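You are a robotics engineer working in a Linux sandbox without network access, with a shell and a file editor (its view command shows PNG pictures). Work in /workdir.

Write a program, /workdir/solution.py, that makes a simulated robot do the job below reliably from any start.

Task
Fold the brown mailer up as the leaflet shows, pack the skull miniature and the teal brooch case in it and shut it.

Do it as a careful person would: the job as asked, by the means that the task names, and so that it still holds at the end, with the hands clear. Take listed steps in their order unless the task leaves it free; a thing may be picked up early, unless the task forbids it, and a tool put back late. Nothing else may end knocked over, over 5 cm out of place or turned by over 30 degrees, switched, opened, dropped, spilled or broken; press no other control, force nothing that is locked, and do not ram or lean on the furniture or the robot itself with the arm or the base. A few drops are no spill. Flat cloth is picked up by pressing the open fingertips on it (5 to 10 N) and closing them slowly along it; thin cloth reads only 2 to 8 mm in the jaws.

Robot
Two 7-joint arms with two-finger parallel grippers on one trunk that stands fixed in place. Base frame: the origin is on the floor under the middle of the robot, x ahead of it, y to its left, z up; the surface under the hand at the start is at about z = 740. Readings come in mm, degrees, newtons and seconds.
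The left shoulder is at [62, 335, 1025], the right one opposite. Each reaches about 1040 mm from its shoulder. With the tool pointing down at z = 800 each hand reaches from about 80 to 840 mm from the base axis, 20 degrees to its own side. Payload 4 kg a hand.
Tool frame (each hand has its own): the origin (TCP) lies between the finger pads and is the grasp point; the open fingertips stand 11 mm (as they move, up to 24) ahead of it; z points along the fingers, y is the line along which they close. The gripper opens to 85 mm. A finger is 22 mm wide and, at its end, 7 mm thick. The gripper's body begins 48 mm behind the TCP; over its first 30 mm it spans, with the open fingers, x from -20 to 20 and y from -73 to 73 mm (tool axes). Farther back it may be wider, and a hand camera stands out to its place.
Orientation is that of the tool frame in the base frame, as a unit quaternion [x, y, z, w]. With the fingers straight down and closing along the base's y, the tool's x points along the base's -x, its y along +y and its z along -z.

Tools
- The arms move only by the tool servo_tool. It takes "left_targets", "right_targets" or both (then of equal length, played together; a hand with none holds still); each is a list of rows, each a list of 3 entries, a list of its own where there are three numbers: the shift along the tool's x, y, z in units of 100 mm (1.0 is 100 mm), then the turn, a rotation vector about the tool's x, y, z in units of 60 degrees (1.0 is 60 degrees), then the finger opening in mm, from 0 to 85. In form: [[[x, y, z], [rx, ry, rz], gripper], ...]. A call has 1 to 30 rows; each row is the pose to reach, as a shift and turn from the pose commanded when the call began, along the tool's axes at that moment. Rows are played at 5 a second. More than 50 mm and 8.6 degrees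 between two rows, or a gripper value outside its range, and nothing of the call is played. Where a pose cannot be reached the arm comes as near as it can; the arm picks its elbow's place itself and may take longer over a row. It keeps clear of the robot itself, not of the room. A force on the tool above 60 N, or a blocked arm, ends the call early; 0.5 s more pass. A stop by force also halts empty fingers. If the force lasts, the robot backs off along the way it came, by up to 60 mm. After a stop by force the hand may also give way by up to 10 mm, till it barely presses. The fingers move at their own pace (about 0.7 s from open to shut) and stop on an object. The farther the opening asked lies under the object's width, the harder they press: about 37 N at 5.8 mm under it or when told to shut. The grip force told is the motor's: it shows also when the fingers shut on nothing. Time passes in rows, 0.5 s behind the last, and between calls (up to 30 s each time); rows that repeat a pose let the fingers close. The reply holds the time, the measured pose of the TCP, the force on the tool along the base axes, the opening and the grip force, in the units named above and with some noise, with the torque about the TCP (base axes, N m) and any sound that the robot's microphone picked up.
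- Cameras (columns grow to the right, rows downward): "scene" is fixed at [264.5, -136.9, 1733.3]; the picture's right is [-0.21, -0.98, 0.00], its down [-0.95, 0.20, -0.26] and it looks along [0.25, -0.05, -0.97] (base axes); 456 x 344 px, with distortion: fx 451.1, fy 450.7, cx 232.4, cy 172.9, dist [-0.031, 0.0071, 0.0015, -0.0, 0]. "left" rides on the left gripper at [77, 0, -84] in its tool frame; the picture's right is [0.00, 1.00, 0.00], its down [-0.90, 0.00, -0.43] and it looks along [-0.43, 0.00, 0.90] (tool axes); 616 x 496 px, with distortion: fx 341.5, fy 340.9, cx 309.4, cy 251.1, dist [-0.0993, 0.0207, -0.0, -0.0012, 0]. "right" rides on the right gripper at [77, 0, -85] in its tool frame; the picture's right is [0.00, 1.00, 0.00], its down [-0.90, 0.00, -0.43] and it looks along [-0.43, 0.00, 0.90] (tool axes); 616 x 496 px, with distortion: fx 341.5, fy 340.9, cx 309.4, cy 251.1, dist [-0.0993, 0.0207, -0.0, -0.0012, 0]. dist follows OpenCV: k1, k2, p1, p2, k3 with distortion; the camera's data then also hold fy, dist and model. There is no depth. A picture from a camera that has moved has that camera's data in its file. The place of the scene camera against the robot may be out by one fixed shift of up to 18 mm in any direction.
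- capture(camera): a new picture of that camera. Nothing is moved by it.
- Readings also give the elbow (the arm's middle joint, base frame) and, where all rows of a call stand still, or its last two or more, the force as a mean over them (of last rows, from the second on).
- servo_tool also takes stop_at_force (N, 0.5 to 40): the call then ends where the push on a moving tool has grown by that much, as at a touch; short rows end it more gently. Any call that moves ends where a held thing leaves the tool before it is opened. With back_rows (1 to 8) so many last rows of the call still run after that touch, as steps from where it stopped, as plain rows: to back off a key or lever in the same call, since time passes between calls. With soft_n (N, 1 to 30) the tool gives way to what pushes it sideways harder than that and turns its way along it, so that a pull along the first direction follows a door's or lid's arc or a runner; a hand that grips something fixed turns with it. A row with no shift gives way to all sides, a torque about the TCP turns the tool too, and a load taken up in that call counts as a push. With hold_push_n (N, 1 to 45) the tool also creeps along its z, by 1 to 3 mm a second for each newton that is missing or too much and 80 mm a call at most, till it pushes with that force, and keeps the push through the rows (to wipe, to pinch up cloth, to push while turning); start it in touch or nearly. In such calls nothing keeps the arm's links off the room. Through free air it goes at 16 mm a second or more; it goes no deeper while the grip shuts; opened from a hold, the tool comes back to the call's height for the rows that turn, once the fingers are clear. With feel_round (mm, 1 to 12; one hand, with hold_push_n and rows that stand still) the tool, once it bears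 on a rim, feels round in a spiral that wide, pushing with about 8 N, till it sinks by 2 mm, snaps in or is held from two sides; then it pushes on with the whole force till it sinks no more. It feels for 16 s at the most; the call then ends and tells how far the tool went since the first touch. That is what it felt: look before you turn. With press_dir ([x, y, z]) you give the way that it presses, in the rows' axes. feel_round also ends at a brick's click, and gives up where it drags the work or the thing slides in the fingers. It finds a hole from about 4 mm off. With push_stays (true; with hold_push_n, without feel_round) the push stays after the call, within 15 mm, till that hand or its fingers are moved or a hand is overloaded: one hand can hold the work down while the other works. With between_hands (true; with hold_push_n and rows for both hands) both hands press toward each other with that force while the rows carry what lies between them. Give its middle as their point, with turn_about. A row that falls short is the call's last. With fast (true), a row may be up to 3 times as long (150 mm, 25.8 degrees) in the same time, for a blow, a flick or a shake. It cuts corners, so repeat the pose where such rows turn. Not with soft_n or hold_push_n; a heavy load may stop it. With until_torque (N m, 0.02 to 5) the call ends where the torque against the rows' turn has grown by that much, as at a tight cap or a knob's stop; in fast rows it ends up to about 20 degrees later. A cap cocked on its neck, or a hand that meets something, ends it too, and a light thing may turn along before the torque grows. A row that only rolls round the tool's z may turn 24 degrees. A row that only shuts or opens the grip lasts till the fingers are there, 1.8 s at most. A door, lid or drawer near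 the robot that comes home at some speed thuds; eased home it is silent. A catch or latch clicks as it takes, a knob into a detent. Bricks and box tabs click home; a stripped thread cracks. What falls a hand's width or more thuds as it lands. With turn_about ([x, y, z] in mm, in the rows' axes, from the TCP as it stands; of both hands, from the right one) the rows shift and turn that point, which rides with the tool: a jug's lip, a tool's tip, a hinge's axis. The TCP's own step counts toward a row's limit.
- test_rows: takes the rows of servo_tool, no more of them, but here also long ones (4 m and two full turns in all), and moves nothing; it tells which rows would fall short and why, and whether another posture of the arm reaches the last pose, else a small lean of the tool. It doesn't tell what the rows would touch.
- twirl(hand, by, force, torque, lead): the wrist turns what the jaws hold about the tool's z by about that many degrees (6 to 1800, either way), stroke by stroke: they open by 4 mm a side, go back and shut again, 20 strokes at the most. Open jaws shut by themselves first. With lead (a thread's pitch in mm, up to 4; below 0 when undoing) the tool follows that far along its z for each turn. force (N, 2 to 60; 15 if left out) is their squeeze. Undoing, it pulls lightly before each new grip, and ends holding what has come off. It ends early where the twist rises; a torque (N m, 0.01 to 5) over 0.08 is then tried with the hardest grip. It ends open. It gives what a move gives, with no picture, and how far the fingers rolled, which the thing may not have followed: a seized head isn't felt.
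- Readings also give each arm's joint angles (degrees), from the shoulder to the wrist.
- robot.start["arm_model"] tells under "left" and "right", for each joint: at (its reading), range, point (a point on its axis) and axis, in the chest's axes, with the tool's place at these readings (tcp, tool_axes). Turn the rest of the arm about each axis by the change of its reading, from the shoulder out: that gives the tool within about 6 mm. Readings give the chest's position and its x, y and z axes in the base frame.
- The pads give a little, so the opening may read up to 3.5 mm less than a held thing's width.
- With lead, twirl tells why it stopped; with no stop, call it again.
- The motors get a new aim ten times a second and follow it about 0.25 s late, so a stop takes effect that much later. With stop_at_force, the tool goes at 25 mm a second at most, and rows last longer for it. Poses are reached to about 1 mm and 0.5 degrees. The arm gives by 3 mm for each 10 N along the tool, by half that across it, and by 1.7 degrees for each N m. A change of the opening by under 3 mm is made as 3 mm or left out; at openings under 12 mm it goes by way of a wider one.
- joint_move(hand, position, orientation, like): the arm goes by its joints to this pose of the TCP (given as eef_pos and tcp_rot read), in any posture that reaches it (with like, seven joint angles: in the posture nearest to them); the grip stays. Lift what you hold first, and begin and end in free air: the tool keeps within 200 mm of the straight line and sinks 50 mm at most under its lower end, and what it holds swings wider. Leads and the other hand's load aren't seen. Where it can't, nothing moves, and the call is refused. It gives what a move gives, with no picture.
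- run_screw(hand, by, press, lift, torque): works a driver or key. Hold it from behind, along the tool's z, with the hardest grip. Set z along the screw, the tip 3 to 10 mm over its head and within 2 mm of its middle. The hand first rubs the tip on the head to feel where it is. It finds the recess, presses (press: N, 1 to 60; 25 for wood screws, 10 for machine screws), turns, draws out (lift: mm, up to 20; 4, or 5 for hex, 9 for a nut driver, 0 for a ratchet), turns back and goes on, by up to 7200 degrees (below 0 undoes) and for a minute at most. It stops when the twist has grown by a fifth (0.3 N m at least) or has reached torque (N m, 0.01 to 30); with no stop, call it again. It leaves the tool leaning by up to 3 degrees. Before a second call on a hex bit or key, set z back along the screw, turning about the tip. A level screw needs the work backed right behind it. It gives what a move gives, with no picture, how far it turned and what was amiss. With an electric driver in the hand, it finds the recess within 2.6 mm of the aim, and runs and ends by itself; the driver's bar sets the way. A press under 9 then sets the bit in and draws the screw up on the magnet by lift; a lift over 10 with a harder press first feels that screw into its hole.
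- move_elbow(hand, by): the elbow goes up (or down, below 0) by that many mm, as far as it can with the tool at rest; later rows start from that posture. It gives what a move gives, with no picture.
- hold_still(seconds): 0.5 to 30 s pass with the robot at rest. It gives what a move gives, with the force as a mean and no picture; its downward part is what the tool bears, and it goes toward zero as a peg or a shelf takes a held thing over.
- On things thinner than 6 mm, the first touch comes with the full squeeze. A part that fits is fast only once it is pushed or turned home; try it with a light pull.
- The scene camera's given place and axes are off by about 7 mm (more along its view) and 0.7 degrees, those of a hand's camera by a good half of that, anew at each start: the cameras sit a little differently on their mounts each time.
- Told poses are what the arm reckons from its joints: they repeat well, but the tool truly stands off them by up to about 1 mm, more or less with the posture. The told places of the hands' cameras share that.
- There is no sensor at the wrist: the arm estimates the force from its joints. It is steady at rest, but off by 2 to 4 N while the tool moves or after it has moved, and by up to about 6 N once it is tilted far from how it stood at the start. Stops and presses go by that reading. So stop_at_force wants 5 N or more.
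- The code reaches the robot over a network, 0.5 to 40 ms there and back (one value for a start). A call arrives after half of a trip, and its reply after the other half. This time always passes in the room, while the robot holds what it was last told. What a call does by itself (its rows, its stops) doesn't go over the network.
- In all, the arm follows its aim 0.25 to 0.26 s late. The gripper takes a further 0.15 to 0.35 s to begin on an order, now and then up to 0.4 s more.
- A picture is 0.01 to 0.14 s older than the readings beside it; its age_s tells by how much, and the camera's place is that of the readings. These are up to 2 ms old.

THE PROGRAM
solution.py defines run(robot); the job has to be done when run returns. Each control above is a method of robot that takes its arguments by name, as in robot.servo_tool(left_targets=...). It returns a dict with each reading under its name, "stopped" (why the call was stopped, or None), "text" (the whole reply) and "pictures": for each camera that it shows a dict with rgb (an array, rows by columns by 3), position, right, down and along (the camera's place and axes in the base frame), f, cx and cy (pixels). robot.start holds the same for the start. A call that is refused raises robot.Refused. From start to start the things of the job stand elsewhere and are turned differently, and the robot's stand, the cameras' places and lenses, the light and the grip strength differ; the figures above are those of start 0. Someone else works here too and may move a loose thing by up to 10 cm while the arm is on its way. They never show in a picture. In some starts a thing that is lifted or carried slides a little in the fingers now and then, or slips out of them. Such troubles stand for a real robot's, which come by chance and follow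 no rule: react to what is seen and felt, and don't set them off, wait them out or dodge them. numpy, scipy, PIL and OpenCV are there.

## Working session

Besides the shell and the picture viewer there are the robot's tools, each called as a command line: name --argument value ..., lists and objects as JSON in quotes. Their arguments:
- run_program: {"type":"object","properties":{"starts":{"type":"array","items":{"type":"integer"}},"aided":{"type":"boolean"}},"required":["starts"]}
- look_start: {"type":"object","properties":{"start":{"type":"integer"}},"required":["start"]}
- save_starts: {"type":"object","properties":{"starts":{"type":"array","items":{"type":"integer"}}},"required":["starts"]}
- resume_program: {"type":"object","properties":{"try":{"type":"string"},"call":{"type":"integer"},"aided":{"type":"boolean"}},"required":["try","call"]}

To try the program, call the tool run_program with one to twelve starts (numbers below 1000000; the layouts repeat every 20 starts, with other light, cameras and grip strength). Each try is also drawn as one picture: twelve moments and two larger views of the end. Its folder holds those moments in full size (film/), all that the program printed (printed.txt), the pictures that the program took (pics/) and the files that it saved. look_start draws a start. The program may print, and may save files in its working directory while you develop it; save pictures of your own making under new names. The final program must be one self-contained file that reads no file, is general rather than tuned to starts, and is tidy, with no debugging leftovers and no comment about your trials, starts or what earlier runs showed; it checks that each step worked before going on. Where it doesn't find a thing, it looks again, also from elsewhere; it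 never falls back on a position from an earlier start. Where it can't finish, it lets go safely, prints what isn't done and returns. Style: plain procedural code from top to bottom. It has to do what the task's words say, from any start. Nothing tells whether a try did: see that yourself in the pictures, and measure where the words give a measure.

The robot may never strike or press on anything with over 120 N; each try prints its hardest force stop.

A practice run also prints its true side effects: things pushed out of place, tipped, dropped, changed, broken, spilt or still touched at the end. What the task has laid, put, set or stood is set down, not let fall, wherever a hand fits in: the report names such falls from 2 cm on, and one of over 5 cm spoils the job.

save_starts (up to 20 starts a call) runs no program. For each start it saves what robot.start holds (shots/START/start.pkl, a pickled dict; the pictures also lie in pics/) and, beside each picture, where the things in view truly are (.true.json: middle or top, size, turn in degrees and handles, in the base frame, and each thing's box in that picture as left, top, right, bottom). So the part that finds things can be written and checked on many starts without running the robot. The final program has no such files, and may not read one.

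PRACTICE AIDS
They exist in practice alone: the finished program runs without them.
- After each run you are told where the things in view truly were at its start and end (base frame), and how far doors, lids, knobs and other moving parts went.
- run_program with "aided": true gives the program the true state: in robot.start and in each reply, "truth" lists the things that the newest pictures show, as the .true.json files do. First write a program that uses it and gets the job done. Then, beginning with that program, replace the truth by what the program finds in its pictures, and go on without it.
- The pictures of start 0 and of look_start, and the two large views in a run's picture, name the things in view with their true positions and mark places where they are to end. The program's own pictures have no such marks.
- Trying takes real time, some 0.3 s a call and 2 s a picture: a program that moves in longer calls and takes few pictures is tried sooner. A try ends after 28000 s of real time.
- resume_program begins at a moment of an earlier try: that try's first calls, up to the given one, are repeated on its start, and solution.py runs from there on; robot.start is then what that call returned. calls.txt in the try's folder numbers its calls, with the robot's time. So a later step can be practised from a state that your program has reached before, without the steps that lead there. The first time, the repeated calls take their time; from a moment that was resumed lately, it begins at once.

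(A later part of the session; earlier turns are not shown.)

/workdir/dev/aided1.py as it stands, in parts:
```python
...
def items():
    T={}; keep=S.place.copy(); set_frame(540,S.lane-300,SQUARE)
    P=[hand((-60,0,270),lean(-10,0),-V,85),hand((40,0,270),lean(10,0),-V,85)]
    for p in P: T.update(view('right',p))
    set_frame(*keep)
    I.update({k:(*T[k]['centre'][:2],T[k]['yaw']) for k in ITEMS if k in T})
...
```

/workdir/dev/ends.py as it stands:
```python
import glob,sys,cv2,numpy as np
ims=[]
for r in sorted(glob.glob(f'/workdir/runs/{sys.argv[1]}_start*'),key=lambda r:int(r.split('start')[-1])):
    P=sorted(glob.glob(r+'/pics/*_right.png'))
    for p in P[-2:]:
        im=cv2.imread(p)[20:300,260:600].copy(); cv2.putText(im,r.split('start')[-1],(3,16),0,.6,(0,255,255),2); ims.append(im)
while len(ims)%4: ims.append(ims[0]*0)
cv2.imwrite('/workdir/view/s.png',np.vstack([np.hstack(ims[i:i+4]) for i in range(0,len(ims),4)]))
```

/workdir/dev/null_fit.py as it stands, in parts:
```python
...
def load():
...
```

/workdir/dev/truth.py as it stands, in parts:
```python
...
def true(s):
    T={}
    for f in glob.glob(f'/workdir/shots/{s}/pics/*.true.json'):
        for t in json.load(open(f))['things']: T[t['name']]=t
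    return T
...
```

View /workdir/view/s.png

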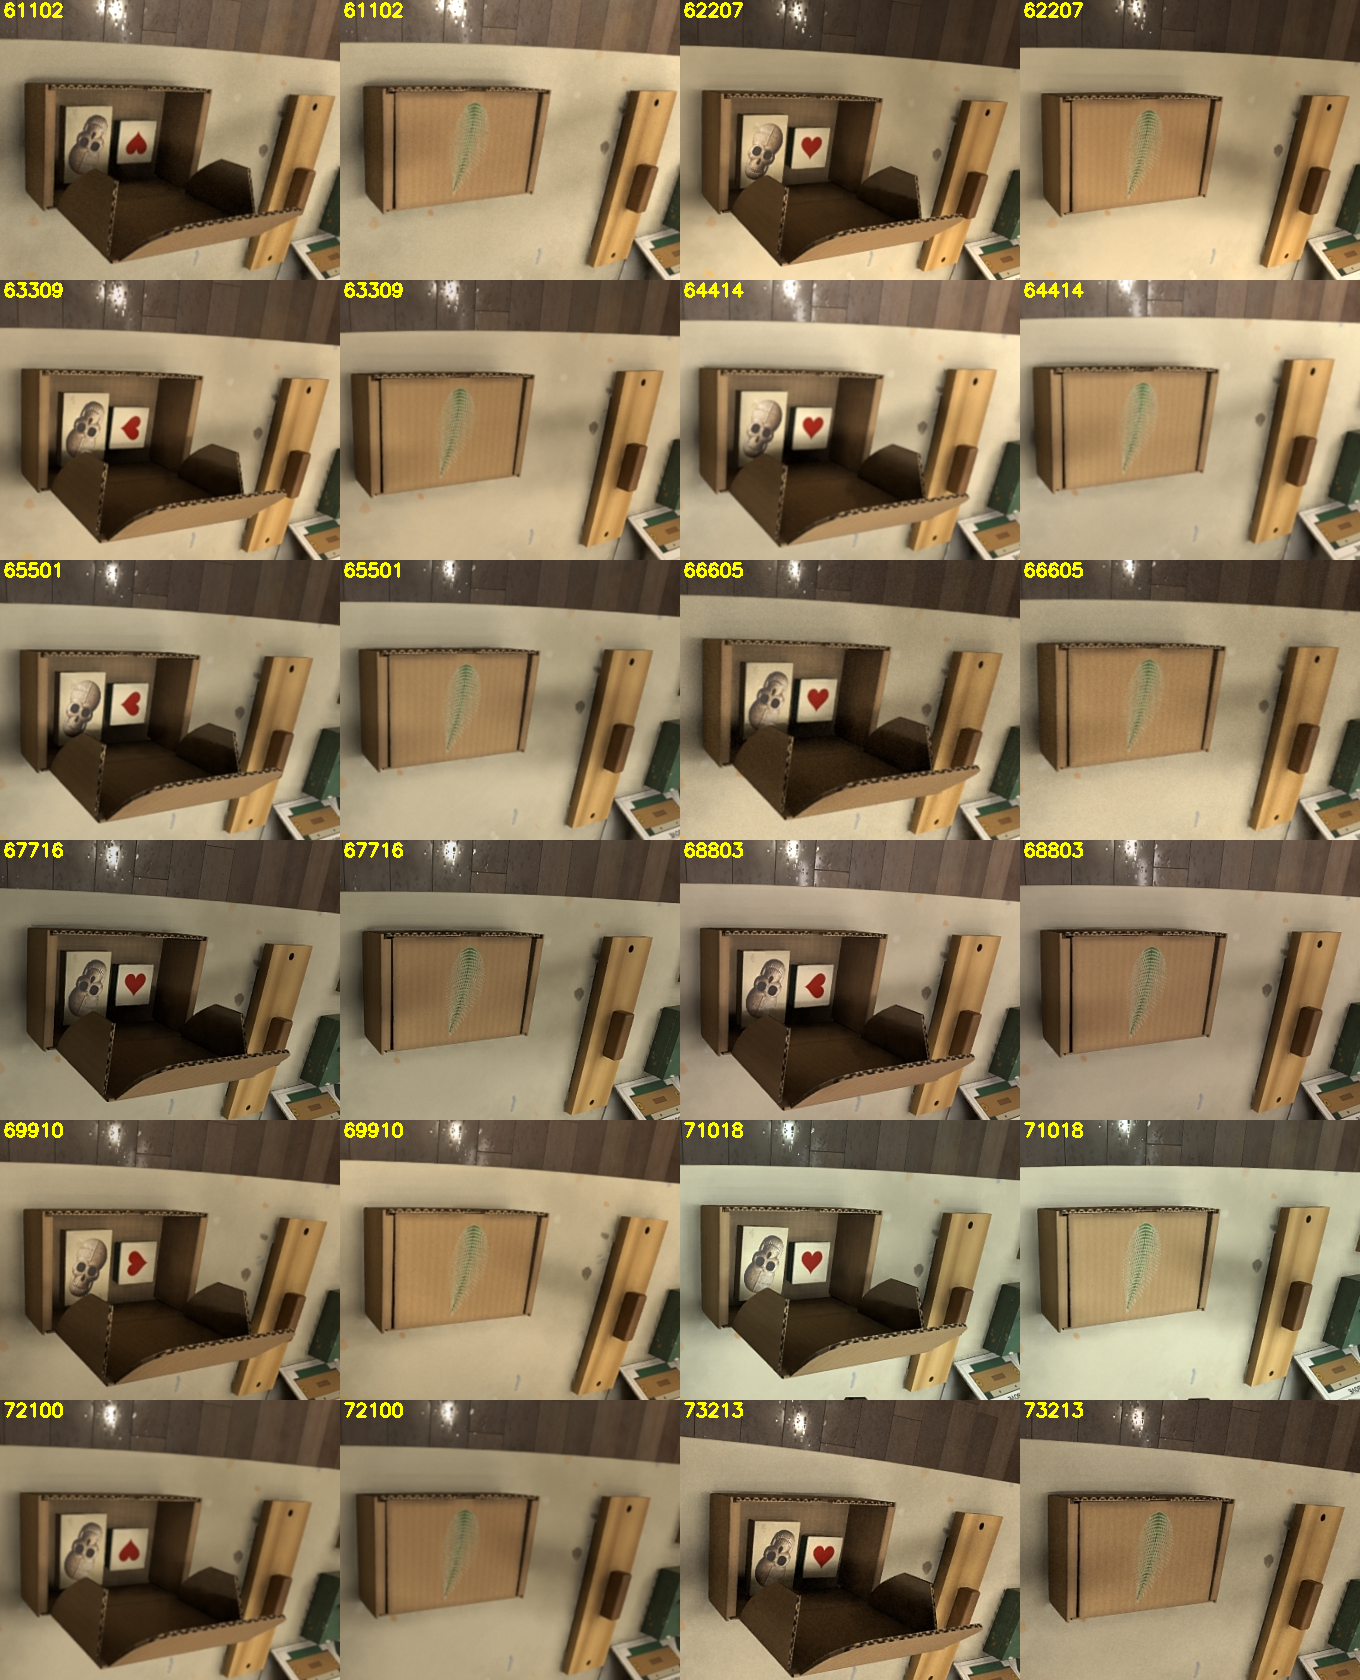

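run_program --starts '[74304,75406,76508,77611,78712,79815,80917,82019]'

```text
start 74304: the program ran to its end; ended at 670 s after 351 calls; force stops 0; side effects: none; picture: runs/091_start74304/film.png
truly, at the start (base frame, mm): brown mailer middle [514.0, 47.0, 741.0], turned -98.0 degrees; skull miniature middle [503.0, -239.0, 748.0], turned 139.0 degrees; brown mailer inside top [518.0, 47.0, 743.0], turned -98.0 degrees; teal brooch case middle [616.0, -188.0, 748.0], turned -43.0 degrees; brown mailer right inner wall middle [490.0, -128.0, 741.0], turned to -0.0 degrees (shut 90.0, open 0.0); brown mailer right wall top middle [494.0, -96.0, 741.0], turned to -0.0 degrees (shut 90.0, open 0.0); brown mailer right outer wall middle [499.0, -64.0, 741.0], turned to -0.0 degrees (shut 90.0, open 0.0); brown mailer right back ear middle [578.0, -65.0, 741.0], turned to 0.0 degrees (shut 90.0, open 0.0); brown mailer right front ear middle [422.0, -44.0, 741.0], turned to -0.0 degrees (shut 90.0, open 0.0); brown mailer front wall middle [435.0, 58.0, 741.0], turned to 0.0 degrees (shut 90.0, open 0.0); brown mailer left front ear middle [450.0, 159.0, 741.0], turned to -0.0 degrees (shut 90.0, open 0.0); brown mailer left outer wall middle [529.0, 159.0, 741.0], turned to -0.0 degrees (shut 90.0, open 0.0); leaflet middle [788.0, -297.0, 873.0], turned -90.0 degrees; brown mailer left wall top middle [534.0, 191.0, 741.0], turned to -0.0 degrees (shut 90.0, open 0.0); brown mailer right lid wing middle [660.0, -67.0, 741.0], turned to 0.0 degrees (shut 90.0, open 0.0); brown mailer left inner wall middle [538.0, 222.0, 741.0], turned to -0.0 degrees (shut 90.0, open 0.0)
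truly, at the end (base frame, mm): brown mailer middle [513.0, 68.0, 741.0], turned -92.0 degrees; brown mailer right wall top middle [511.0, -12.0, 799.0], turned to 90.9 degrees (shut 90.0, open 0.0); brown mailer left wall top middle [515.0, 148.0, 799.0], turned to 90.6 degrees (shut 90.0, open 0.0); brown mailer right lid wing middle [512.0, 1.0, 777.0], turned to 103.3 degrees (shut 90.0, open 0.0); brown mailer left lid wing middle [516.0, 137.0, 777.0], turned to 97.8 degrees (shut 90.0, open 0.0); brown mailer right outer wall middle [511.0, -15.0, 771.0], turned to 89.5 degrees (shut 90.0, open 0.0); brown mailer left outer wall middle [515.0, 152.0, 771.0], turned to 89.5 degrees (shut 90.0, open 0.0); brown mailer right inner wall middle [511.0, -8.0, 771.0], turned to 88.4 degrees (shut 90.0, open 0.0); brown mailer left inner wall middle [515.0, 144.0, 771.0], turned to 88.6 degrees (shut 90.0, open 0.0); brown mailer left front ear middle [486.0, 149.0, 769.0], turned to 89.4 degrees (shut 90.0, open 0.0); brown mailer lid middle [513.0, 68.0, 797.0], turned to 91.1 degrees (shut 90.0, open 0.0); brown mailer back wall middle [564.0, 67.0, 771.0], turned to 91.2 degrees (shut 90.0, open 0.0); brown mailer tuck flap middle [464.0, 69.0, 770.0], turned to 88.4 degrees (shut 90.0, open 0.0); brown mailer front wall middle [461.0, 69.0, 770.0], turned to 89.2 degrees (shut 90.0, open 0.0); press platen middle [598.0, 355.0, 761.0], turned 0.0 degrees; leaflet middle [788.0, -297.0, 873.0], turned -90.0 degrees
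truly, parts that move: brown mailer right inner wall turns from 90 (shut) to 0 (open) degrees: -0 at the start, -0 to 108.8 on the way, 88.4 at the end; brown mailer right wall top turns from 90 (shut) to 0 (open) degrees: -0 at the start, -0.5 to 99 on the way, 90.9 at the end; brown mailer right outer wall turns from 90 (shut) to 0 (open) degrees: -0 at the start, -0.1 to 90.4 on the way, 89.5 at the end; brown mailer right back ear turns from 90 (shut) to 0 (open) degrees: 0 at the start, -78.8 to 161.6 on the way, 89.4 at the end; brown mailer right front ear turns from 90 (shut) to 0 (open) degrees: -0 at the start, -56 to 171.6 on the way, 89.4 at the end; brown mailer front wall turns from 90 (shut) to 0 (open) degrees: 0 at the start, 0 to 157.8 on the way, 89.2 at the end; brown mailer left front ear turns from 90 (shut) to 0 (open) degrees: -0 at the start, -67.5 to 171.7 on the way, 89.4 at the end; brown mailer left outer wall turns from 90 (shut) to 0 (open) degrees: -0 at the start, -0 to 90.3 on the way, 89.5 at the end
The teal brooch case slipped from the fingers.
The mailer is folded, packed and shut.

start 75406: the program ran to its end; ended at 674 s after 339 calls; force stops 0; side effects: none; picture: runs/091_start75406/film.png
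truly, at the start (base frame, mm): brown mailer middle [514.0, -21.0, 741.0], turned -78.0 degrees; skull miniature middle [500.0, -289.0, 748.0], turned 171.0 degrees; brown mailer inside top [518.0, -20.0, 743.0], turned -78.0 degrees; teal brooch case middle [468.0, -408.0, 748.0], turned 24.0 degrees; leaflet middle [721.0, -416.0, 873.0], turned -96.0 degrees; brown mailer left front ear middle [415.0, 63.0, 741.0], turned to -0.0 degrees (shut 90.0, open 0.0); brown mailer left outer wall middle [491.0, 89.0, 741.0], turned to -0.0 degrees (shut 90.0, open 0.0); brown mailer left wall top middle [484.0, 121.0, 741.0], turned to -0.0 degrees (shut 90.0, open 0.0); brown mailer front wall middle [435.0, -37.0, 741.0], turned to 0.0 degrees (shut 90.0, open 0.0); brown mailer left inner wall middle [478.0, 152.0, 741.0], turned to -0.0 degrees (shut 90.0, open 0.0); brown mailer left back ear middle [570.0, 95.0, 741.0], turned to 0.0 degrees (shut 90.0, open 0.0); brown mailer right inner wall middle [549.0, -194.0, 741.0], turned to -0.0 degrees (shut 90.0, open 0.0); brown mailer back wall middle [593.0, -5.0, 741.0], turned to -0.0 degrees (shut 90.0, open 0.0); brown mailer right wall top middle [543.0, -163.0, 741.0], turned to -0.0 degrees (shut 90.0, open 0.0); brown mailer right front ear middle [457.0, -137.0, 741.0], turned to -0.0 degrees (shut 90.0, open 0.0); brown mailer right outer wall middle [536.0, -131.0, 741.0], turned to -0.0 degrees (shut 90.0, open 0.0)
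truly, at the end (base frame, mm): brown mailer middle [510.0, -29.0, 741.0], turned -92.0 degrees; brown mailer left wall top middle [512.0, 52.0, 800.0], turned to 88.5 degrees (shut 90.0, open 0.0); brown mailer right wall top middle [508.0, -109.0, 799.0], turned to 92.5 degrees (shut 90.0, open 0.0); brown mailer left lid wing middle [513.0, 41.0, 777.0], turned to 97.6 degrees (shut 90.0, open 0.0); brown mailer left outer wall middle [512.0, 55.0, 771.0], turned to 89.5 degrees (shut 90.0, open 0.0); brown mailer right lid wing middle [509.0, -96.0, 777.0], turned to 103.3 degrees (shut 90.0, open 0.0); brown mailer left inner wall middle [512.0, 48.0, 772.0], turned to 90.8 degrees (shut 90.0, open 0.0); brown mailer right outer wall middle [507.0, -112.0, 771.0], turned to 89.5 degrees (shut 90.0, open 0.0); brown mailer right inner wall middle [508.0, -105.0, 771.0], turned to 86.7 degrees (shut 90.0, open 0.0); brown mailer lid middle [510.0, -29.0, 797.0], turned to 91.2 degrees (shut 90.0, open 0.0); brown mailer back wall middle [561.0, -30.0, 771.0], turned to 91.1 degrees (shut 90.0, open 0.0); brown mailer tuck flap middle [461.0, -27.0, 770.0], turned to 88.3 degrees (shut 90.0, open 0.0); brown mailer front wall middle [458.0, -27.0, 770.0], turned to 89.2 degrees (shut 90.0, open 0.0); press platen middle [598.0, 255.0, 761.0], turned 0.0 degrees; leaflet middle [721.0, -416.0, 873.0], turned -96.0 degrees; yellow painting block middle [500.0, 440.0, 749.0], turned -90.0 degrees
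truly, parts that move: brown mailer left front ear turns from 90 (shut) to 0 (open) degrees: -0 at the start, -65.9 to 172 on the way, 89.4 at the end; brown mailer left outer wall turns from 90 (shut) to 0 (open) degrees: -0 at the start, -0 to 90.3 on the way, 89.5 at the end; brown mailer left wall top turns from 90 (shut) to 0 (open) degrees: -0 at the start, -0 to 99.1 on the way, 88.5 at the end; brown mailer front wall turns from 90 (shut) to 0 (open) degrees: 0 at the start, 0 to 157.3 on the way, 89.2 at the end; brown mailer left inner wall turns from 90 (shut) to 0 (open) degrees: -0 at the start, -0 to 109.7 on the way, 90.8 at the end; brown mailer left back ear turns from 90 (shut) to 0 (open) degrees: 0 at the start, -78.8 to 160.7 on the way, 89.4 at the end; brown mailer right inner wall turns from 90 (shut) to 0 (open) degrees: -0 at the start, -0 to 109.6 on the way, 86.7 at the end; brown mailer back wall turns from 90 (shut) to 0 (open) degrees: -0 at the start, -0 to 164.8 on the way, 91.1 at the end
The mailer is folded, packed and shut.

start 76508: the program ran to its end; ended at 663 s after 348 calls; force stops 0; side effects: none; picture: runs/091_start76508/film.png
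truly, at the start (base frame, mm): brown mailer middle [519.0, 53.0, 741.0], turned -72.0 degrees; skull miniature middle [582.0, -351.0, 748.0], turned -111.0 degrees; brown mailer inside top [523.0, 54.0, 743.0], turned -72.0 degrees; teal brooch case middle [615.0, -234.0, 748.0], turned -103.0 degrees; brown mailer right inner wall middle [574.0, -115.0, 741.0], turned to -0.0 degrees (shut 90.0, open 0.0); leaflet middle [779.0, -307.0, 873.0], turned -93.0 degrees; brown mailer right wall top middle [564.0, -85.0, 741.0], turned to -0.0 degrees (shut 90.0, open 0.0); brown mailer right front ear middle [476.0, -69.0, 741.0], turned to -0.0 degrees (shut 90.0, open 0.0); brown mailer front wall middle [443.0, 28.0, 741.0], turned to 0.0 degrees (shut 90.0, open 0.0); brown mailer left front ear middle [412.0, 126.0, 741.0], turned to -0.0 degrees (shut 90.0, open 0.0); brown mailer right outer wall middle [554.0, -54.0, 741.0], turned to -0.0 degrees (shut 90.0, open 0.0); brown mailer left outer wall middle [484.0, 160.0, 741.0], turned to -0.0 degrees (shut 90.0, open 0.0); brown mailer left wall top middle [474.0, 191.0, 741.0], turned to -0.0 degrees (shut 90.0, open 0.0); brown mailer back wall middle [596.0, 78.0, 741.0], turned to -0.0 degrees (shut 90.0, open 0.0); brown mailer left back ear middle [562.0, 175.0, 741.0], turned to 0.0 degrees (shut 90.0, open 0.0); brown mailer left inner wall middle [464.0, 221.0, 741.0], turned to -0.0 degrees (shut 90.0, open 0.0)
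truly, at the end (base frame, mm): brown mailer left wall top middle [516.0, 156.0, 799.0], turned to 92.7 degrees (shut 90.0, open 0.0); brown mailer right wall top middle [512.0, -5.0, 799.0], turned to 93.1 degrees (shut 90.0, open 0.0); brown mailer left lid wing middle [516.0, 144.0, 776.0], turned to 97.6 degrees (shut 90.0, open 0.0); brown mailer right lid wing middle [513.0, 8.0, 777.0], turned to 103.3 degrees (shut 90.0, open 0.0); brown mailer left outer wall middle [516.0, 159.0, 771.0], turned to 89.5 degrees (shut 90.0, open 0.0); brown mailer right outer wall middle [512.0, -8.0, 771.0], turned to 89.5 degrees (shut 90.0, open 0.0); brown mailer left inner wall middle [516.0, 152.0, 771.0], turned to 86.5 degrees (shut 90.0, open 0.0); brown mailer right inner wall middle [512.0, -1.0, 771.0], turned to 86.2 degrees (shut 90.0, open 0.0); brown mailer lid middle [514.0, 75.0, 797.0], turned to 91.4 degrees (shut 90.0, open 0.0); brown mailer back wall middle [565.0, 74.0, 771.0], turned to 91.2 degrees (shut 90.0, open 0.0); brown mailer tuck flap middle [465.0, 76.0, 769.0], turned to 88.2 degrees (shut 90.0, open 0.0); brown mailer front wall middle [462.0, 77.0, 770.0], turned to 89.2 degrees (shut 90.0, open 0.0); press platen middle [598.0, 355.0, 761.0], turned 0.0 degrees; leaflet middle [779.0, -307.0, 873.0], turned -93.0 degrees; yellow painting block middle [500.0, 540.0, 749.0], turned -90.0 degrees
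truly, parts that move: brown mailer right inner wall turns from 90 (shut) to 0 (open) degrees: -0 at the start, -0 to 109.8 on the way, 86.2 at the end; brown mailer right wall top turns from 90 (shut) to 0 (open) degrees: -0 at the start, -0.4 to 99.2 on the way, 93.1 at the end; brown mailer right front ear turns from 90 (shut) to 0 (open) degrees: -0 at the start, -58.7 to 172 on the way, 89.4 at the end; brown mailer front wall turns from 90 (shut) to 0 (open) degrees: 0 at the start, 0 to 158.4 on the way, 89.2 at the end; brown mailer left front ear turns from 90 (shut) to 0 (open) degrees: -0 at the start, -69.7 to 171.3 on the way, 89.4 at the end; brown mailer right outer wall turns from 90 (shut) to 0 (open) degrees: -0 at the start, -0.1 to 90.5 on the way, 89.5 at the end; brown mailer left outer wall turns from 90 (shut) to 0 (open) degrees: -0 at the start, -0 to 90.3 on the way, 89.5 at the end; brown mailer left wall top turns from 90 (shut) to 0 (open) degrees: -0 at the start, -0 to 99.3 on the way, 92.7 at the end
Once more: pack the teal brooch case.
Once more: pack the skull miniature.
The mailer is folded, packed and shut.

start 77611: the program ran to its end; ended at 663 s after 335 calls; force stops 0; side effects: none; picture: runs/091_start77611/film.png
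truly, at the start (base frame, mm): brown mailer middle [534.0, 82.0, 741.0], turned -112.0 degrees; skull miniature middle [486.0, -250.0, 748.0], turned -107.0 degrees; brown mailer inside top [538.0, 81.0, 743.0], turned -112.0 degrees; teal brooch case middle [557.0, -138.0, 748.0], turned 98.0 degrees; brown mailer left front ear middle [499.0, 207.0, 741.0], turned to -0.0 degrees (shut 90.0, open 0.0); brown mailer left outer wall middle [576.0, 187.0, 741.0], turned to -0.0 degrees (shut 90.0, open 0.0); brown mailer left wall top middle [588.0, 217.0, 741.0], turned to -0.0 degrees (shut 90.0, open 0.0); brown mailer left inner wall middle [600.0, 246.0, 741.0], turned to -0.0 degrees (shut 90.0, open 0.0); brown mailer front wall middle [460.0, 112.0, 741.0], turned to 0.0 degrees (shut 90.0, open 0.0); press platen middle [598.0, 355.0, 761.0], turned 0.0 degrees; brown mailer right inner wall middle [469.0, -82.0, 741.0], turned to -0.0 degrees (shut 90.0, open 0.0); brown mailer left back ear middle [646.0, 148.0, 741.0], turned to 0.0 degrees (shut 90.0, open 0.0); brown mailer right wall top middle [480.0, -52.0, 741.0], turned to -0.0 degrees (shut 90.0, open 0.0); leaflet middle [781.0, -304.0, 873.0], turned -87.0 degrees; brown mailer back wall middle [609.0, 52.0, 741.0], turned to -0.0 degrees (shut 90.0, open 0.0); brown mailer right back ear middle [569.0, -42.0, 741.0], turned to 0.0 degrees (shut 90.0, open 0.0)
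truly, at the end (base frame, mm): brown mailer middle [516.0, 74.0, 741.0], turned -91.0 degrees; brown mailer right wall top middle [515.0, -7.0, 800.0], turned to 90.3 degrees (shut 90.0, open 0.0); brown mailer left wall top middle [517.0, 154.0, 799.0], turned to 94.1 degrees (shut 90.0, open 0.0); brown mailer right lid wing middle [516.0, 7.0, 777.0], turned to 103.3 degrees (shut 90.0, open 0.0); brown mailer left lid wing middle [518.0, 143.0, 777.0], turned to 97.4 degrees (shut 90.0, open 0.0); brown mailer right outer wall middle [515.0, -10.0, 771.0], turned to 89.5 degrees (shut 90.0, open 0.0); brown mailer left outer wall middle [517.0, 157.0, 771.0], turned to 89.5 degrees (shut 90.0, open 0.0); brown mailer right inner wall middle [515.0, -3.0, 771.0], turned to 89.0 degrees (shut 90.0, open 0.0); brown mailer left inner wall middle [517.0, 150.0, 771.0], turned to 85.1 degrees (shut 90.0, open 0.0); brown mailer lid middle [517.0, 74.0, 798.0], turned to 90.9 degrees (shut 90.0, open 0.0); brown mailer back wall middle [567.0, 73.0, 771.0], turned to 91.2 degrees (shut 90.0, open 0.0); brown mailer tuck flap middle [467.0, 74.0, 771.0], turned to 88.7 degrees (shut 90.0, open 0.0); brown mailer front wall middle [464.0, 74.0, 770.0], turned to 89.2 degrees (shut 90.0, open 0.0); press platen middle [598.0, 355.0, 761.0], turned 0.0 degrees; leaflet middle [781.0, -304.0, 873.0], turned -87.0 degrees; yellow painting block middle [500.0, 540.0, 749.0], turned -90.0 degrees
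truly, parts that move: brown mailer left front ear turns from 90 (shut) to 0 (open) degrees: -0 at the start, -70.1 to 170.1 on the way, 89.4 at the end; brown mailer left outer wall turns from 90 (shut) to 0 (open) degrees: -0 at the start, -0 to 90.3 on the way, 89.5 at the end; brown mailer left wall top turns from 90 (shut) to 0 (open) degrees: -0 at the start, -0 to 99.3 on the way, 94.1 at the end; brown mailer left inner wall turns from 90 (shut) to 0 (open) degrees: -0 at the start, -0 to 108.7 on the way, 85.1 at the end; brown mailer front wall turns from 90 (shut) to 0 (open) degrees: 0 at the start, 0 to 158.6 on the way, 89.2 at the end; brown mailer right inner wall turns from 90 (shut) to 0 (open) degrees: -0 at the start, -0 to 109.6 on the way, 89 at the end; brown mailer left back ear turns from 90 (shut) to 0 (open) degrees: 0 at the start, -76.6 to 162.4 on the way, 89.5 at the end; brown mailer right wall top turns from 90 (shut) to 0 (open) degrees: -0 at the start, -0.4 to 99 on the way, 90.3 at the end
The mailer is folded, packed and shut.

start 78712: the program ran to its end; ended at 666 s after 338 calls; force stops 0; side effects: none; picture: runs/091_start78712/film.png
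truly, at the start (base frame, mm): brown mailer middle [593.0, 97.0, 741.0], turned 153.0 degrees; skull miniature middle [555.0, -234.0, 748.0], turned -17.0 degrees; brown mailer inside top [592.0, 93.0, 743.0], turned 153.0 degrees; teal brooch case middle [462.0, -343.0, 748.0], turned -7.0 degrees; brown mailer right wall top middle [464.0, 163.0, 741.0], turned to -0.0 degrees (shut 90.0, open 0.0); brown mailer right back ear middle [466.0, 73.0, 741.0], turned to 0.0 degrees (shut 90.0, open 0.0); brown mailer right outer wall middle [493.0, 148.0, 741.0], turned to -0.0 degrees (shut 90.0, open 0.0); brown mailer right inner wall middle [436.0, 177.0, 741.0], turned to -0.0 degrees (shut 90.0, open 0.0); brown mailer right lid wing middle [438.0, -3.0, 741.0], turned to 0.0 degrees (shut 90.0, open 0.0); brown mailer right front ear middle [538.0, 214.0, 741.0], turned to -0.0 degrees (shut 90.0, open 0.0); brown mailer back wall middle [557.0, 25.0, 741.0], turned to -0.0 degrees (shut 90.0, open 0.0); brown mailer tuck flap middle [487.0, -112.0, 741.0], turned to -0.0 degrees (shut 90.0, open 0.0); brown mailer lid middle [521.0, -45.0, 741.0], turned to -0.0 degrees (shut 90.0, open 0.0); brown mailer front wall middle [630.0, 168.0, 741.0], turned to 0.0 degrees (shut 90.0, open 0.0); brown mailer left back ear middle [649.0, -20.0, 741.0], turned to 0.0 degrees (shut 90.0, open 0.0); brown mailer left outer wall middle [694.0, 46.0, 741.0], turned to -0.0 degrees (shut 90.0, open 0.0)
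truly, at the end (base frame, mm): brown mailer left wall top middle [514.0, 153.0, 799.0], turned to 91.7 degrees (shut 90.0, open 0.0); brown mailer right wall top middle [505.0, -7.0, 800.0], turned to 89.6 degrees (shut 90.0, open 0.0); brown mailer left lid wing middle [514.0, 142.0, 776.0], turned to 98.2 degrees (shut 90.0, open 0.0); brown mailer left outer wall middle [514.0, 157.0, 771.0], turned to 89.5 degrees (shut 90.0, open 0.0); brown mailer right lid wing middle [507.0, 6.0, 777.0], turned to 103.3 degrees (shut 90.0, open 0.0); brown mailer right outer wall middle [505.0, -10.0, 771.0], turned to 89.5 degrees (shut 90.0, open 0.0); brown mailer left inner wall middle [513.0, 150.0, 771.0], turned to 87.6 degrees (shut 90.0, open 0.0); brown mailer right inner wall middle [506.0, -3.0, 771.0], turned to 89.7 degrees (shut 90.0, open 0.0); brown mailer lid middle [510.0, 73.0, 797.0], turned to 91.4 degrees (shut 90.0, open 0.0); brown mailer back wall middle [560.0, 71.0, 771.0], turned to 91.2 degrees (shut 90.0, open 0.0); brown mailer tuck flap middle [461.0, 76.0, 769.0], turned to 88.2 degrees (shut 90.0, open 0.0); brown mailer front wall middle [458.0, 76.0, 770.0], turned to 89.2 degrees (shut 90.0, open 0.0); press platen middle [598.0, 355.0, 761.0], turned 0.0 degrees; leaflet middle [778.0, -293.0, 873.0], turned -88.0 degrees; yellow painting block middle [500.0, 540.0, 749.0], turned -90.0 degrees
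truly, parts that move: brown mailer right wall top turns from 90 (shut) to 0 (open) degrees: -0 at the start, -0.5 to 98.9 on the way, 89.6 at the end; brown mailer right back ear turns from 90 (shut) to 0 (open) degrees: 0 at the start, -78.2 to 161.3 on the way, 89.4 at the end; brown mailer right outer wall turns from 90 (shut) to 0 (open) degrees: -0 at the start, -0.1 to 90.4 on the way, 89.5 at the end; brown mailer right inner wall turns from 90 (shut) to 0 (open) degrees: -0 at the start, -0 to 109.5 on the way, 89.7 at the end; brown mailer right lid wing turns from 90 (shut) to 0 (open) degrees: 0 at the start, 0 to 172 on the way, 103.3 at the end; brown mailer right front ear turns from 90 (shut) to 0 (open) degrees: -0 at the start, -55.3 to 172 on the way, 89.4 at the end; brown mailer back wall turns from 90 (shut) to 0 (open) degrees: -0 at the start, -0 to 163.5 on the way, 91.2 at the end; brown mailer tuck flap turns from 90 (shut) to 0 (open) degrees: -0 at the start, -0 to 115.8 on the way, 88.2 at the end
The skull miniature slipped from the fingers.
The mailer is folded, packed and shut.

start 79815: the program ran to its end; ended at 622 s after 320 calls; force stops 0; side effects: none; picture: runs/091_start79815/film.png
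truly, at the start (base frame, mm): brown mailer middle [591.0, 65.0, 741.0], turned -80.0 degrees; skull miniature middle [518.0, -284.0, 748.0], turned -144.0 degrees; brown mailer inside top [595.0, 65.0, 743.0], turned -80.0 degrees; teal brooch case middle [501.0, -115.0, 748.0], turned -95.0 degrees; brown mailer left front ear middle [495.0, 152.0, 741.0], turned to -0.0 degrees (shut 90.0, open 0.0); brown mailer left wall top middle [565.0, 207.0, 741.0], turned to -0.0 degrees (shut 90.0, open 0.0); brown mailer left outer wall middle [571.0, 176.0, 741.0], turned to -0.0 degrees (shut 90.0, open 0.0); brown mailer left inner wall middle [559.0, 238.0, 741.0], turned to -0.0 degrees (shut 90.0, open 0.0); brown mailer front wall middle [512.0, 51.0, 741.0], turned to 0.0 degrees (shut 90.0, open 0.0); brown mailer left back ear middle [650.0, 180.0, 741.0], turned to 0.0 degrees (shut 90.0, open 0.0); brown mailer right inner wall middle [622.0, -109.0, 741.0], turned to -0.0 degrees (shut 90.0, open 0.0); brown mailer right front ear middle [531.0, -50.0, 741.0], turned to -0.0 degrees (shut 90.0, open 0.0); press platen middle [598.0, 355.0, 761.0], turned 0.0 degrees; brown mailer right wall top middle [616.0, -78.0, 741.0], turned to -0.0 degrees (shut 90.0, open 0.0); brown mailer back wall middle [670.0, 79.0, 741.0], turned to -0.0 degrees (shut 90.0, open 0.0); brown mailer right outer wall middle [610.0, -46.0, 741.0], turned to -0.0 degrees (shut 90.0, open 0.0)
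truly, at the end (base frame, mm): brown mailer left wall top middle [513.0, 148.0, 799.0], turned to 92.8 degrees (shut 90.0, open 0.0); brown mailer right wall top middle [508.0, -12.0, 799.0], turned to 91.1 degrees (shut 90.0, open 0.0); brown mailer left lid wing middle [514.0, 137.0, 777.0], turned to 99.3 degrees (shut 90.0, open 0.0); brown mailer right lid wing middle [509.0, 1.0, 777.0], turned to 103.3 degrees (shut 90.0, open 0.0); brown mailer left outer wall middle [513.0, 152.0, 771.0], turned to 89.5 degrees (shut 90.0, open 0.0); brown mailer right outer wall middle [508.0, -15.0, 771.0], turned to 89.5 degrees (shut 90.0, open 0.0); brown mailer left inner wall middle [513.0, 145.0, 771.0], turned to 86.5 degrees (shut 90.0, open 0.0); brown mailer right inner wall middle [508.0, -8.0, 771.0], turned to 88.2 degrees (shut 90.0, open 0.0); brown mailer lid middle [511.0, 68.0, 798.0], turned to 91.4 degrees (shut 90.0, open 0.0); brown mailer back wall middle [562.0, 66.0, 771.0], turned to 90.9 degrees (shut 90.0, open 0.0); brown mailer tuck flap middle [462.0, 70.0, 770.0], turned to 88.2 degrees (shut 90.0, open 0.0); brown mailer front wall middle [459.0, 70.0, 770.0], turned to 89.5 degrees (shut 90.0, open 0.0); press platen middle [598.0, 355.0, 761.0], turned 0.0 degrees; leaflet middle [802.0, -325.0, 873.0], turned -90.0 degrees; yellow painting block middle [500.0, 540.0, 749.0], turned -90.0 degrees
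truly, parts that move: brown mailer left front ear turns from 90 (shut) to 0 (open) degrees: -0 at the start, -68.3 to 172 on the way, 89.4 at the end; brown mailer left wall top turns from 90 (shut) to 0 (open) degrees: -0 at the start, -0 to 99.2 on the way, 92.8 at the end; brown mailer left outer wall turns from 90 (shut) to 0 (open) degrees: -0 at the start, -0 to 90.3 on the way, 89.5 at the end; brown mailer left inner wall turns from 90 (shut) to 0 (open) degrees: -0 at the start, -0 to 109.7 on the way, 86.5 at the end; brown mailer front wall turns from 90 (shut) to 0 (open) degrees: 0 at the start, 0 to 158 on the way, 89.5 at the end; brown mailer left back ear turns from 90 (shut) to 0 (open) degrees: 0 at the start, -78.7 to 163.4 on the way, 89.4 at the end; brown mailer right inner wall turns from 90 (shut) to 0 (open) degrees: -0 at the start, -0 to 109.4 on the way, 88.2 at the end; brown mailer right front ear turns from 90 (shut) to 0 (open) degrees: -0 at the start, -57 to 172 on the way, 89.4 at the end
The mailer is folded, packed and shut.

start 80917: the program ran to its end; ended at 621 s after 317 calls; force stops 0; side effects: none; picture: runs/091_start80917/film.png
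truly, at the start (base frame, mm): brown mailer middle [524.0, 87.0, 741.0], turned -83.0 degrees; skull miniature middle [491.0, -180.0, 748.0], turned -111.0 degrees; brown mailer inside top [528.0, 87.0, 743.0], turned -83.0 degrees; teal brooch case middle [635.0, -248.0, 748.0], turned -77.0 degrees; brown mailer left outer wall middle [509.0, 198.0, 741.0], turned to -0.0 degrees (shut 90.0, open 0.0); brown mailer left wall top middle [505.0, 231.0, 741.0], turned to -0.0 degrees (shut 90.0, open 0.0); brown mailer left back ear middle [589.0, 199.0, 741.0], turned to 0.0 degrees (shut 90.0, open 0.0); brown mailer left front ear middle [432.0, 178.0, 741.0], turned to -0.0 degrees (shut 90.0, open 0.0); brown mailer left inner wall middle [501.0, 262.0, 741.0], turned to -0.0 degrees (shut 90.0, open 0.0); brown mailer back wall middle [604.0, 97.0, 741.0], turned to -0.0 degrees (shut 90.0, open 0.0); brown mailer front wall middle [444.0, 77.0, 741.0], turned to 0.0 degrees (shut 90.0, open 0.0); brown mailer left lid wing middle [670.0, 200.0, 741.0], turned to 0.0 degrees (shut 90.0, open 0.0); press platen middle [598.0, 355.0, 761.0], turned 0.0 degrees; brown mailer lid middle [682.0, 107.0, 741.0], turned to -0.0 degrees (shut 90.0, open 0.0); brown mailer right outer wall middle [538.0, -25.0, 741.0], turned to -0.0 degrees (shut 90.0, open 0.0); brown mailer right back ear middle [615.0, -5.0, 741.0], turned to 0.0 degrees (shut 90.0, open 0.0)
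truly, at the end (base frame, mm): brown mailer middle [513.0, 65.0, 741.0], turned -92.0 degrees; brown mailer left wall top middle [515.0, 145.0, 799.0], turned to 93.9 degrees (shut 90.0, open 0.0); brown mailer right wall top middle [510.0, -15.0, 799.0], turned to 91.3 degrees (shut 90.0, open 0.0); brown mailer left lid wing middle [516.0, 134.0, 776.0], turned to 98.1 degrees (shut 90.0, open 0.0); brown mailer left outer wall middle [515.0, 149.0, 771.0], turned to 89.5 degrees (shut 90.0, open 0.0); brown mailer right lid wing middle [512.0, -2.0, 777.0], turned to 103.3 degrees (shut 90.0, open 0.0); brown mailer right outer wall middle [510.0, -18.0, 771.0], turned to 89.5 degrees (shut 90.0, open 0.0); brown mailer left inner wall middle [515.0, 142.0, 771.0], turned to 85.4 degrees (shut 90.0, open 0.0); brown mailer right inner wall middle [511.0, -11.0, 771.0], turned to 88.0 degrees (shut 90.0, open 0.0); brown mailer right front ear middle [481.0, -14.0, 769.0], turned to 89.4 degrees (shut 90.0, open 0.0); brown mailer lid middle [513.0, 65.0, 797.0], turned to 91.4 degrees (shut 90.0, open 0.0); brown mailer back wall middle [563.0, 64.0, 771.0], turned to 91.2 degrees (shut 90.0, open 0.0); brown mailer tuck flap middle [464.0, 67.0, 769.0], turned to 88.1 degrees (shut 90.0, open 0.0); brown mailer front wall middle [461.0, 67.0, 770.0], turned to 89.2 degrees (shut 90.0, open 0.0); press platen middle [598.0, 355.0, 761.0], turned 0.0 degrees; leaflet middle [802.0, -325.0, 873.0], turned -90.0 degrees
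truly, parts that move: brown mailer left outer wall turns from 90 (shut) to 0 (open) degrees: -0 at the start, -0 to 90.3 on the way, 89.5 at the end; brown mailer left wall top turns from 90 (shut) to 0 (open) degrees: -0 at the start, -0 to 99 on the way, 93.9 at the end; brown mailer left back ear turns from 90 (shut) to 0 (open) degrees: 0 at the start, -78.8 to 160 on the way, 89.5 at the end; brown mailer left front ear turns from 90 (shut) to 0 (open) degrees: -0 at the start, -67 to 172 on the way, 89.4 at the end; brown mailer left inner wall turns from 90 (shut) to 0 (open) degrees: -0 at the start, -0 to 109 on the way, 85.4 at the end; brown mailer back wall turns from 90 (shut) to 0 (open) degrees: -0 at the start, -0 to 164.2 on the way, 91.2 at the end; brown mailer front wall turns from 90 (shut) to 0 (open) degrees: 0 at the start, 0 to 157.6 on the way, 89.2 at the end; brown mailer left lid wing turns from 90 (shut) to 0 (open) degrees: 0 at the start, 0 to 172 on the way, 98.1 at the end
The skull miniature slipped from the fingers.
The mailer is folded, packed and shut.

start 82019: the program ran to its end; ended at 623 s after 312 calls; force stops 0; side effects: none; picture: runs/091_start82019/film.png
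truly, at the start (base frame, mm): brown mailer middle [501.0, 57.0, 741.0], turned -88.0 degrees; skull miniature middle [529.0, -359.0, 748.0], turned -44.0 degrees; brown mailer inside top [505.0, 57.0, 743.0], turned -88.0 degrees; teal brooch case middle [606.0, -151.0, 748.0], turned -180.0 degrees; brown mailer left outer wall middle [498.0, 169.0, 741.0], turned to -0.0 degrees (shut 90.0, open 0.0); brown mailer left back ear middle [577.0, 161.0, 741.0], turned to 0.0 degrees (shut 90.0, open 0.0); brown mailer back wall middle [581.0, 59.0, 741.0], turned to -0.0 degrees (shut 90.0, open 0.0); brown mailer left wall top middle [497.0, 202.0, 741.0], turned to -0.0 degrees (shut 90.0, open 0.0); brown mailer left front ear middle [419.0, 157.0, 741.0], turned to -0.0 degrees (shut 90.0, open 0.0); brown mailer left inner wall middle [496.0, 233.0, 741.0], turned to -0.0 degrees (shut 90.0, open 0.0); brown mailer front wall middle [421.0, 55.0, 741.0], turned to -0.0 degrees (shut 90.0, open 0.0); brown mailer left lid wing middle [658.0, 154.0, 741.0], turned to 0.0 degrees (shut 90.0, open 0.0); brown mailer lid middle [660.0, 61.0, 741.0], turned to -0.0 degrees (shut 90.0, open 0.0); brown mailer right back ear middle [583.0, -43.0, 741.0], turned to 0.0 degrees (shut 90.0, open 0.0); brown mailer right outer wall middle [504.0, -56.0, 741.0], turned to -0.0 degrees (shut 90.0, open 0.0); brown mailer right front ear middle [424.0, -48.0, 741.0], turned to -0.0 degrees (shut 90.0, open 0.0)
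truly, at the end (base frame, mm): brown mailer left wall top middle [514.0, 151.0, 799.0], turned to 91.9 degrees (shut 90.0, open 0.0); brown mailer right wall top middle [508.0, -9.0, 799.0], turned to 91.2 degrees (shut 90.0, open 0.0); brown mailer left lid wing middle [515.0, 140.0, 776.0], turned to 98.3 degrees (shut 90.0, open 0.0); brown mailer right lid wing middle [509.0, 4.0, 777.0], turned to 103.3 degrees (shut 90.0, open 0.0); brown mailer left outer wall middle [514.0, 155.0, 771.0], turned to 89.5 degrees (shut 90.0, open 0.0); brown mailer right outer wall middle [508.0, -12.0, 771.0], turned to 89.5 degrees (shut 90.0, open 0.0); brown mailer left inner wall middle [514.0, 147.0, 771.0], turned to 87.4 degrees (shut 90.0, open 0.0); brown mailer right inner wall middle [508.0, -5.0, 771.0], turned to 88.1 degrees (shut 90.0, open 0.0); brown mailer lid middle [511.0, 71.0, 797.0], turned to 91.4 degrees (shut 90.0, open 0.0); brown mailer back wall middle [562.0, 69.0, 771.0], turned to 91.1 degrees (shut 90.0, open 0.0); brown mailer tuck flap middle [462.0, 73.0, 770.0], turned to 88.1 degrees (shut 90.0, open 0.0); brown mailer front wall middle [459.0, 73.0, 770.0], turned to 89.3 degrees (shut 90.0, open 0.0); press platen middle [598.0, 355.0, 761.0], turned 0.0 degrees; leaflet middle [771.0, -329.0, 873.0], turned -86.0 degrees; yellow painting block middle [500.0, 540.0, 749.0], turned -90.0 degrees
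truly, parts that move: brown mailer left outer wall turns from 90 (shut) to 0 (open) degrees: -0 at the start, -0 to 90.3 on the way, 89.5 at the end; brown mailer left back ear turns from 90 (shut) to 0 (open) degrees: 0 at the start, -78.8 to 163.5 on the way, 89.4 at the end; brown mailer back wall turns from 90 (shut) to 0 (open) degrees: -0 at the start, -0 to 164.1 on the way, 91.1 at the end; brown mailer left wall top turns from 90 (shut) to 0 (open) degrees: -0 at the start, -0 to 99.2 on the way, 91.9 at the end; brown mailer left front ear turns from 90 (shut) to 0 (open) degrees: -0 at the start, -66.7 to 172 on the way, 89.4 at the end; brown mailer left inner wall turns from 90 (shut) to 0 (open) degrees: -0 at the start, -0 to 109.4 on the way, 87.4 at the end; brown mailer front wall turns from 90 (shut) to 0 (open) degrees: -0 at the start, -0 to 157.5 on the way, 89.3 at the end; brown mailer left lid wing turns from 90 (shut) to 0 (open) degrees: 0 at the start, 0 to 172 on the way, 98.3 at the end
The mailer is folded, packed and shut.
```

```bash
cd /workdir && python dev/ends.py 091 && cmp solution.py /tmp/final_e.py && echo same && python - <<'EOF'
import json,glob
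out={}
for f in sorted(glob.glob('/workdir/shots/**/*.true.json',recursive=True)+glob.glob('/workdir/start*/**/*.true.json',recursive=True)):
    try: n=int(f.split('/')[3])
    except ValueError: continue
    t=json.load(open(f)); t=t['things'] if isinstance(t,dict) else t
    for x in t:
        if x['name']=='leaflet': out[n%20]=(x['centre'][:2],x['yaw'])
print(sorted(out.items()))
EOF
grep -n "open(\|pickle\|imwrite\|imread\|truth\|TODO\|debug" solution.py; grep -n "#" solution.py | grep -v -- "-----" | cut -c1-170
```

```text
same
[(0, ([758.0, -356.0], -90.0)), (1, ([789.0, -353.0], -88.0)), (2, ([783.0, -247.0], -90.0)), (4, ([788.0, -297.0], -90.0)), (5, ([759.0, -313.0], -99.0)), (6, ([721.0, -416.0], -96.0)), (7, ([771.0, -253.0], -97.0)), (9, ([771.0, -282.0], -92.0)), (11, ([781.0, -304.0], -87.0)), (12, ([778.0, -293.0], -88.0)), (13, ([802.0, -325.0], -90.0)), (15, ([802.0, -325.0], -90.0)), (16, ([781.0, -429.0], -90.0)), (17, ([802.0, -325.0], -90.0)), (18, ([802.0, -325.0], -90.0))]
21:SQUARE = -90.0      # turn of the mailer with its front wall toward the robot
22:WRIST = 310.0       # from the TCP back to the wrist joint
23:CARD = 2.8          # thickness of the card
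24:DEPTH = 51.5        # from the middle of the floor to the front and back creases
26:S = SimpleNamespace()       # what is known of the robot and the work; see begin()
156:        # A held push shifts the commanded pose, which is known again only when the hand is off the work.
352:MAP_FROM, MAP_TO = np.array([300, -640]), np.array([900, 560])     # part of the table that is mapped
572:    if S.holder and S.reply[S.holder + '_opening'] > CARD / 3:      # in the jaws it can only slide sideways
825:            height = interp(b, [40, 105, 150], [21, 28, 17])     # rising lifts the ear over the slot
1004:    move({h: bend + bend[-1:] * 4}, mm=4)       # the jaws lag, and the flap must be bent before it meets the wall
1039:    if S.reply['right_elbow'][1] < -400:        # raising the elbow brings it in from the wall
1249:    if not set(S.packed) - {name}:      # the first item leaves one half free
1386:            position[1] = max(position[1], S.lane - 520 + WRIST * axes[1, 2])       # the wrist stays off the wall
1419:    S.aim = {h: measured(h) for h in SIDE}      # the poses last commanded
1421:    S.holder = None                             # the hand that pinches the front wall
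1422:    S.mount = {h: np.zeros(6) for h in SIDE}    # how far each camera sits off its given place
1423:    S.tints = {h: [] for h in SIDE}             # the table's colour in each camera's pictures
1424:    S.table, S.headroom = 740.0, 130            # the table's height, and a safe height over it
1425:    S.edge, S.lane = None, 30.0                 # x of the table's edge and y of the work, measured in the survey
1426:    S.angles = dict.fromkeys(PANELS, 0)         # how far each crease is folded
1427:    S.clicked = set()                           # the sides whose tab was heard to go home
1428:    S.items, S.packed = {}, {}                  # the items' places on the table, and their u in the mailer
1429:    S.lost_at = np.zeros(2)                     # where a close look last missed an item
1430:    set_frame(540, S.lane, SQUARE)              # the survey first looks straight ahead
```

View /workdir/view/s.png

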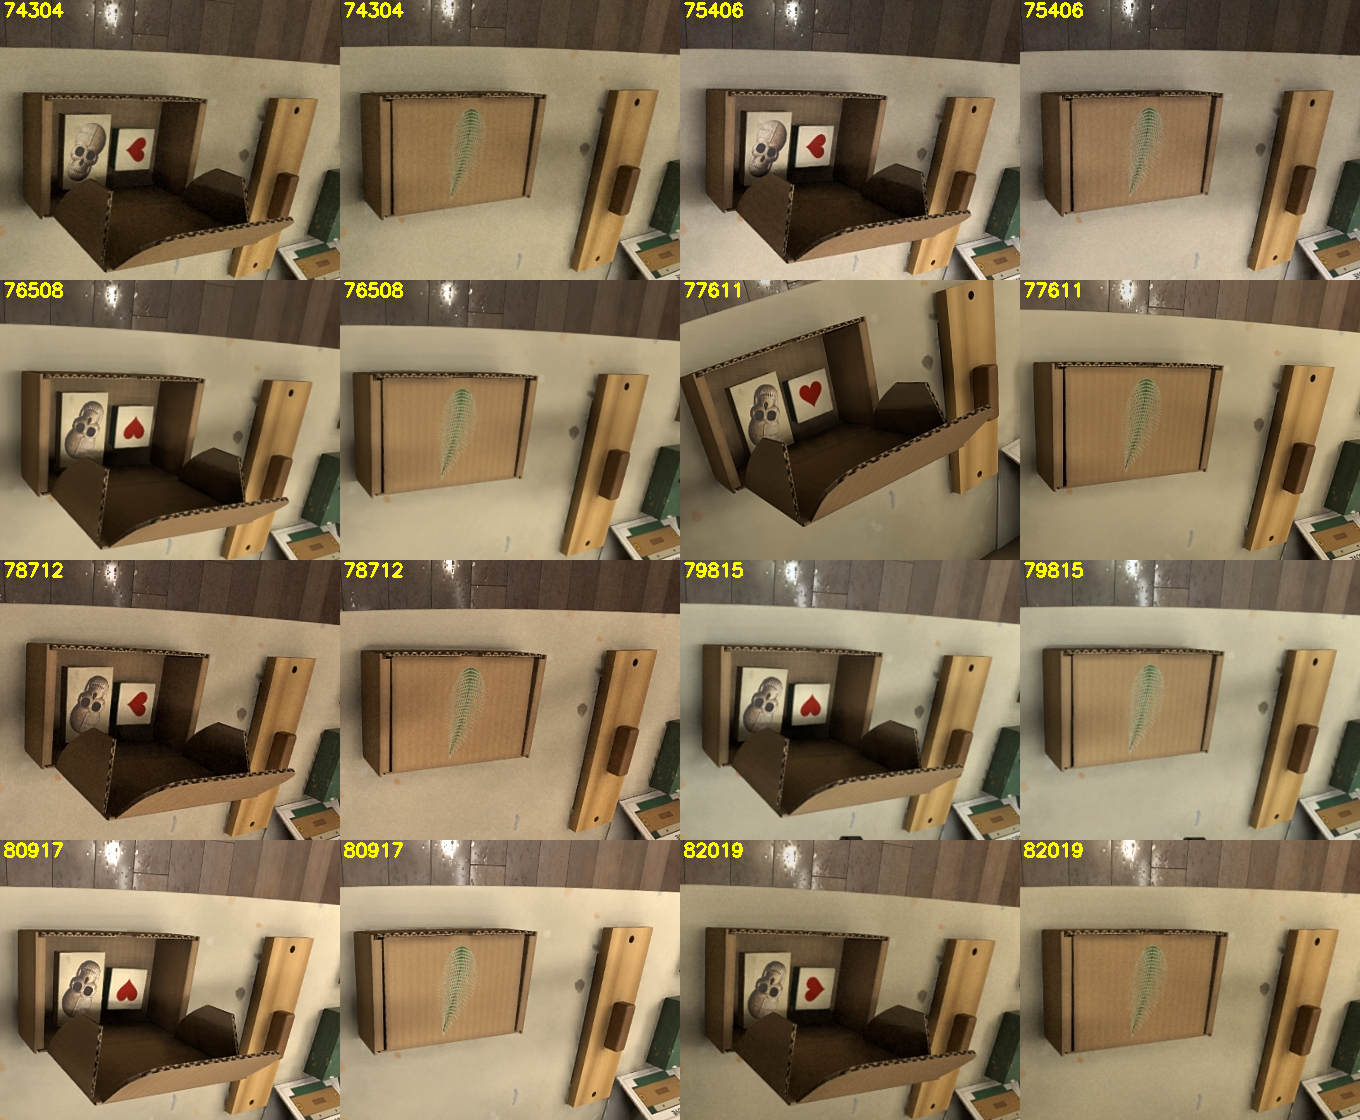

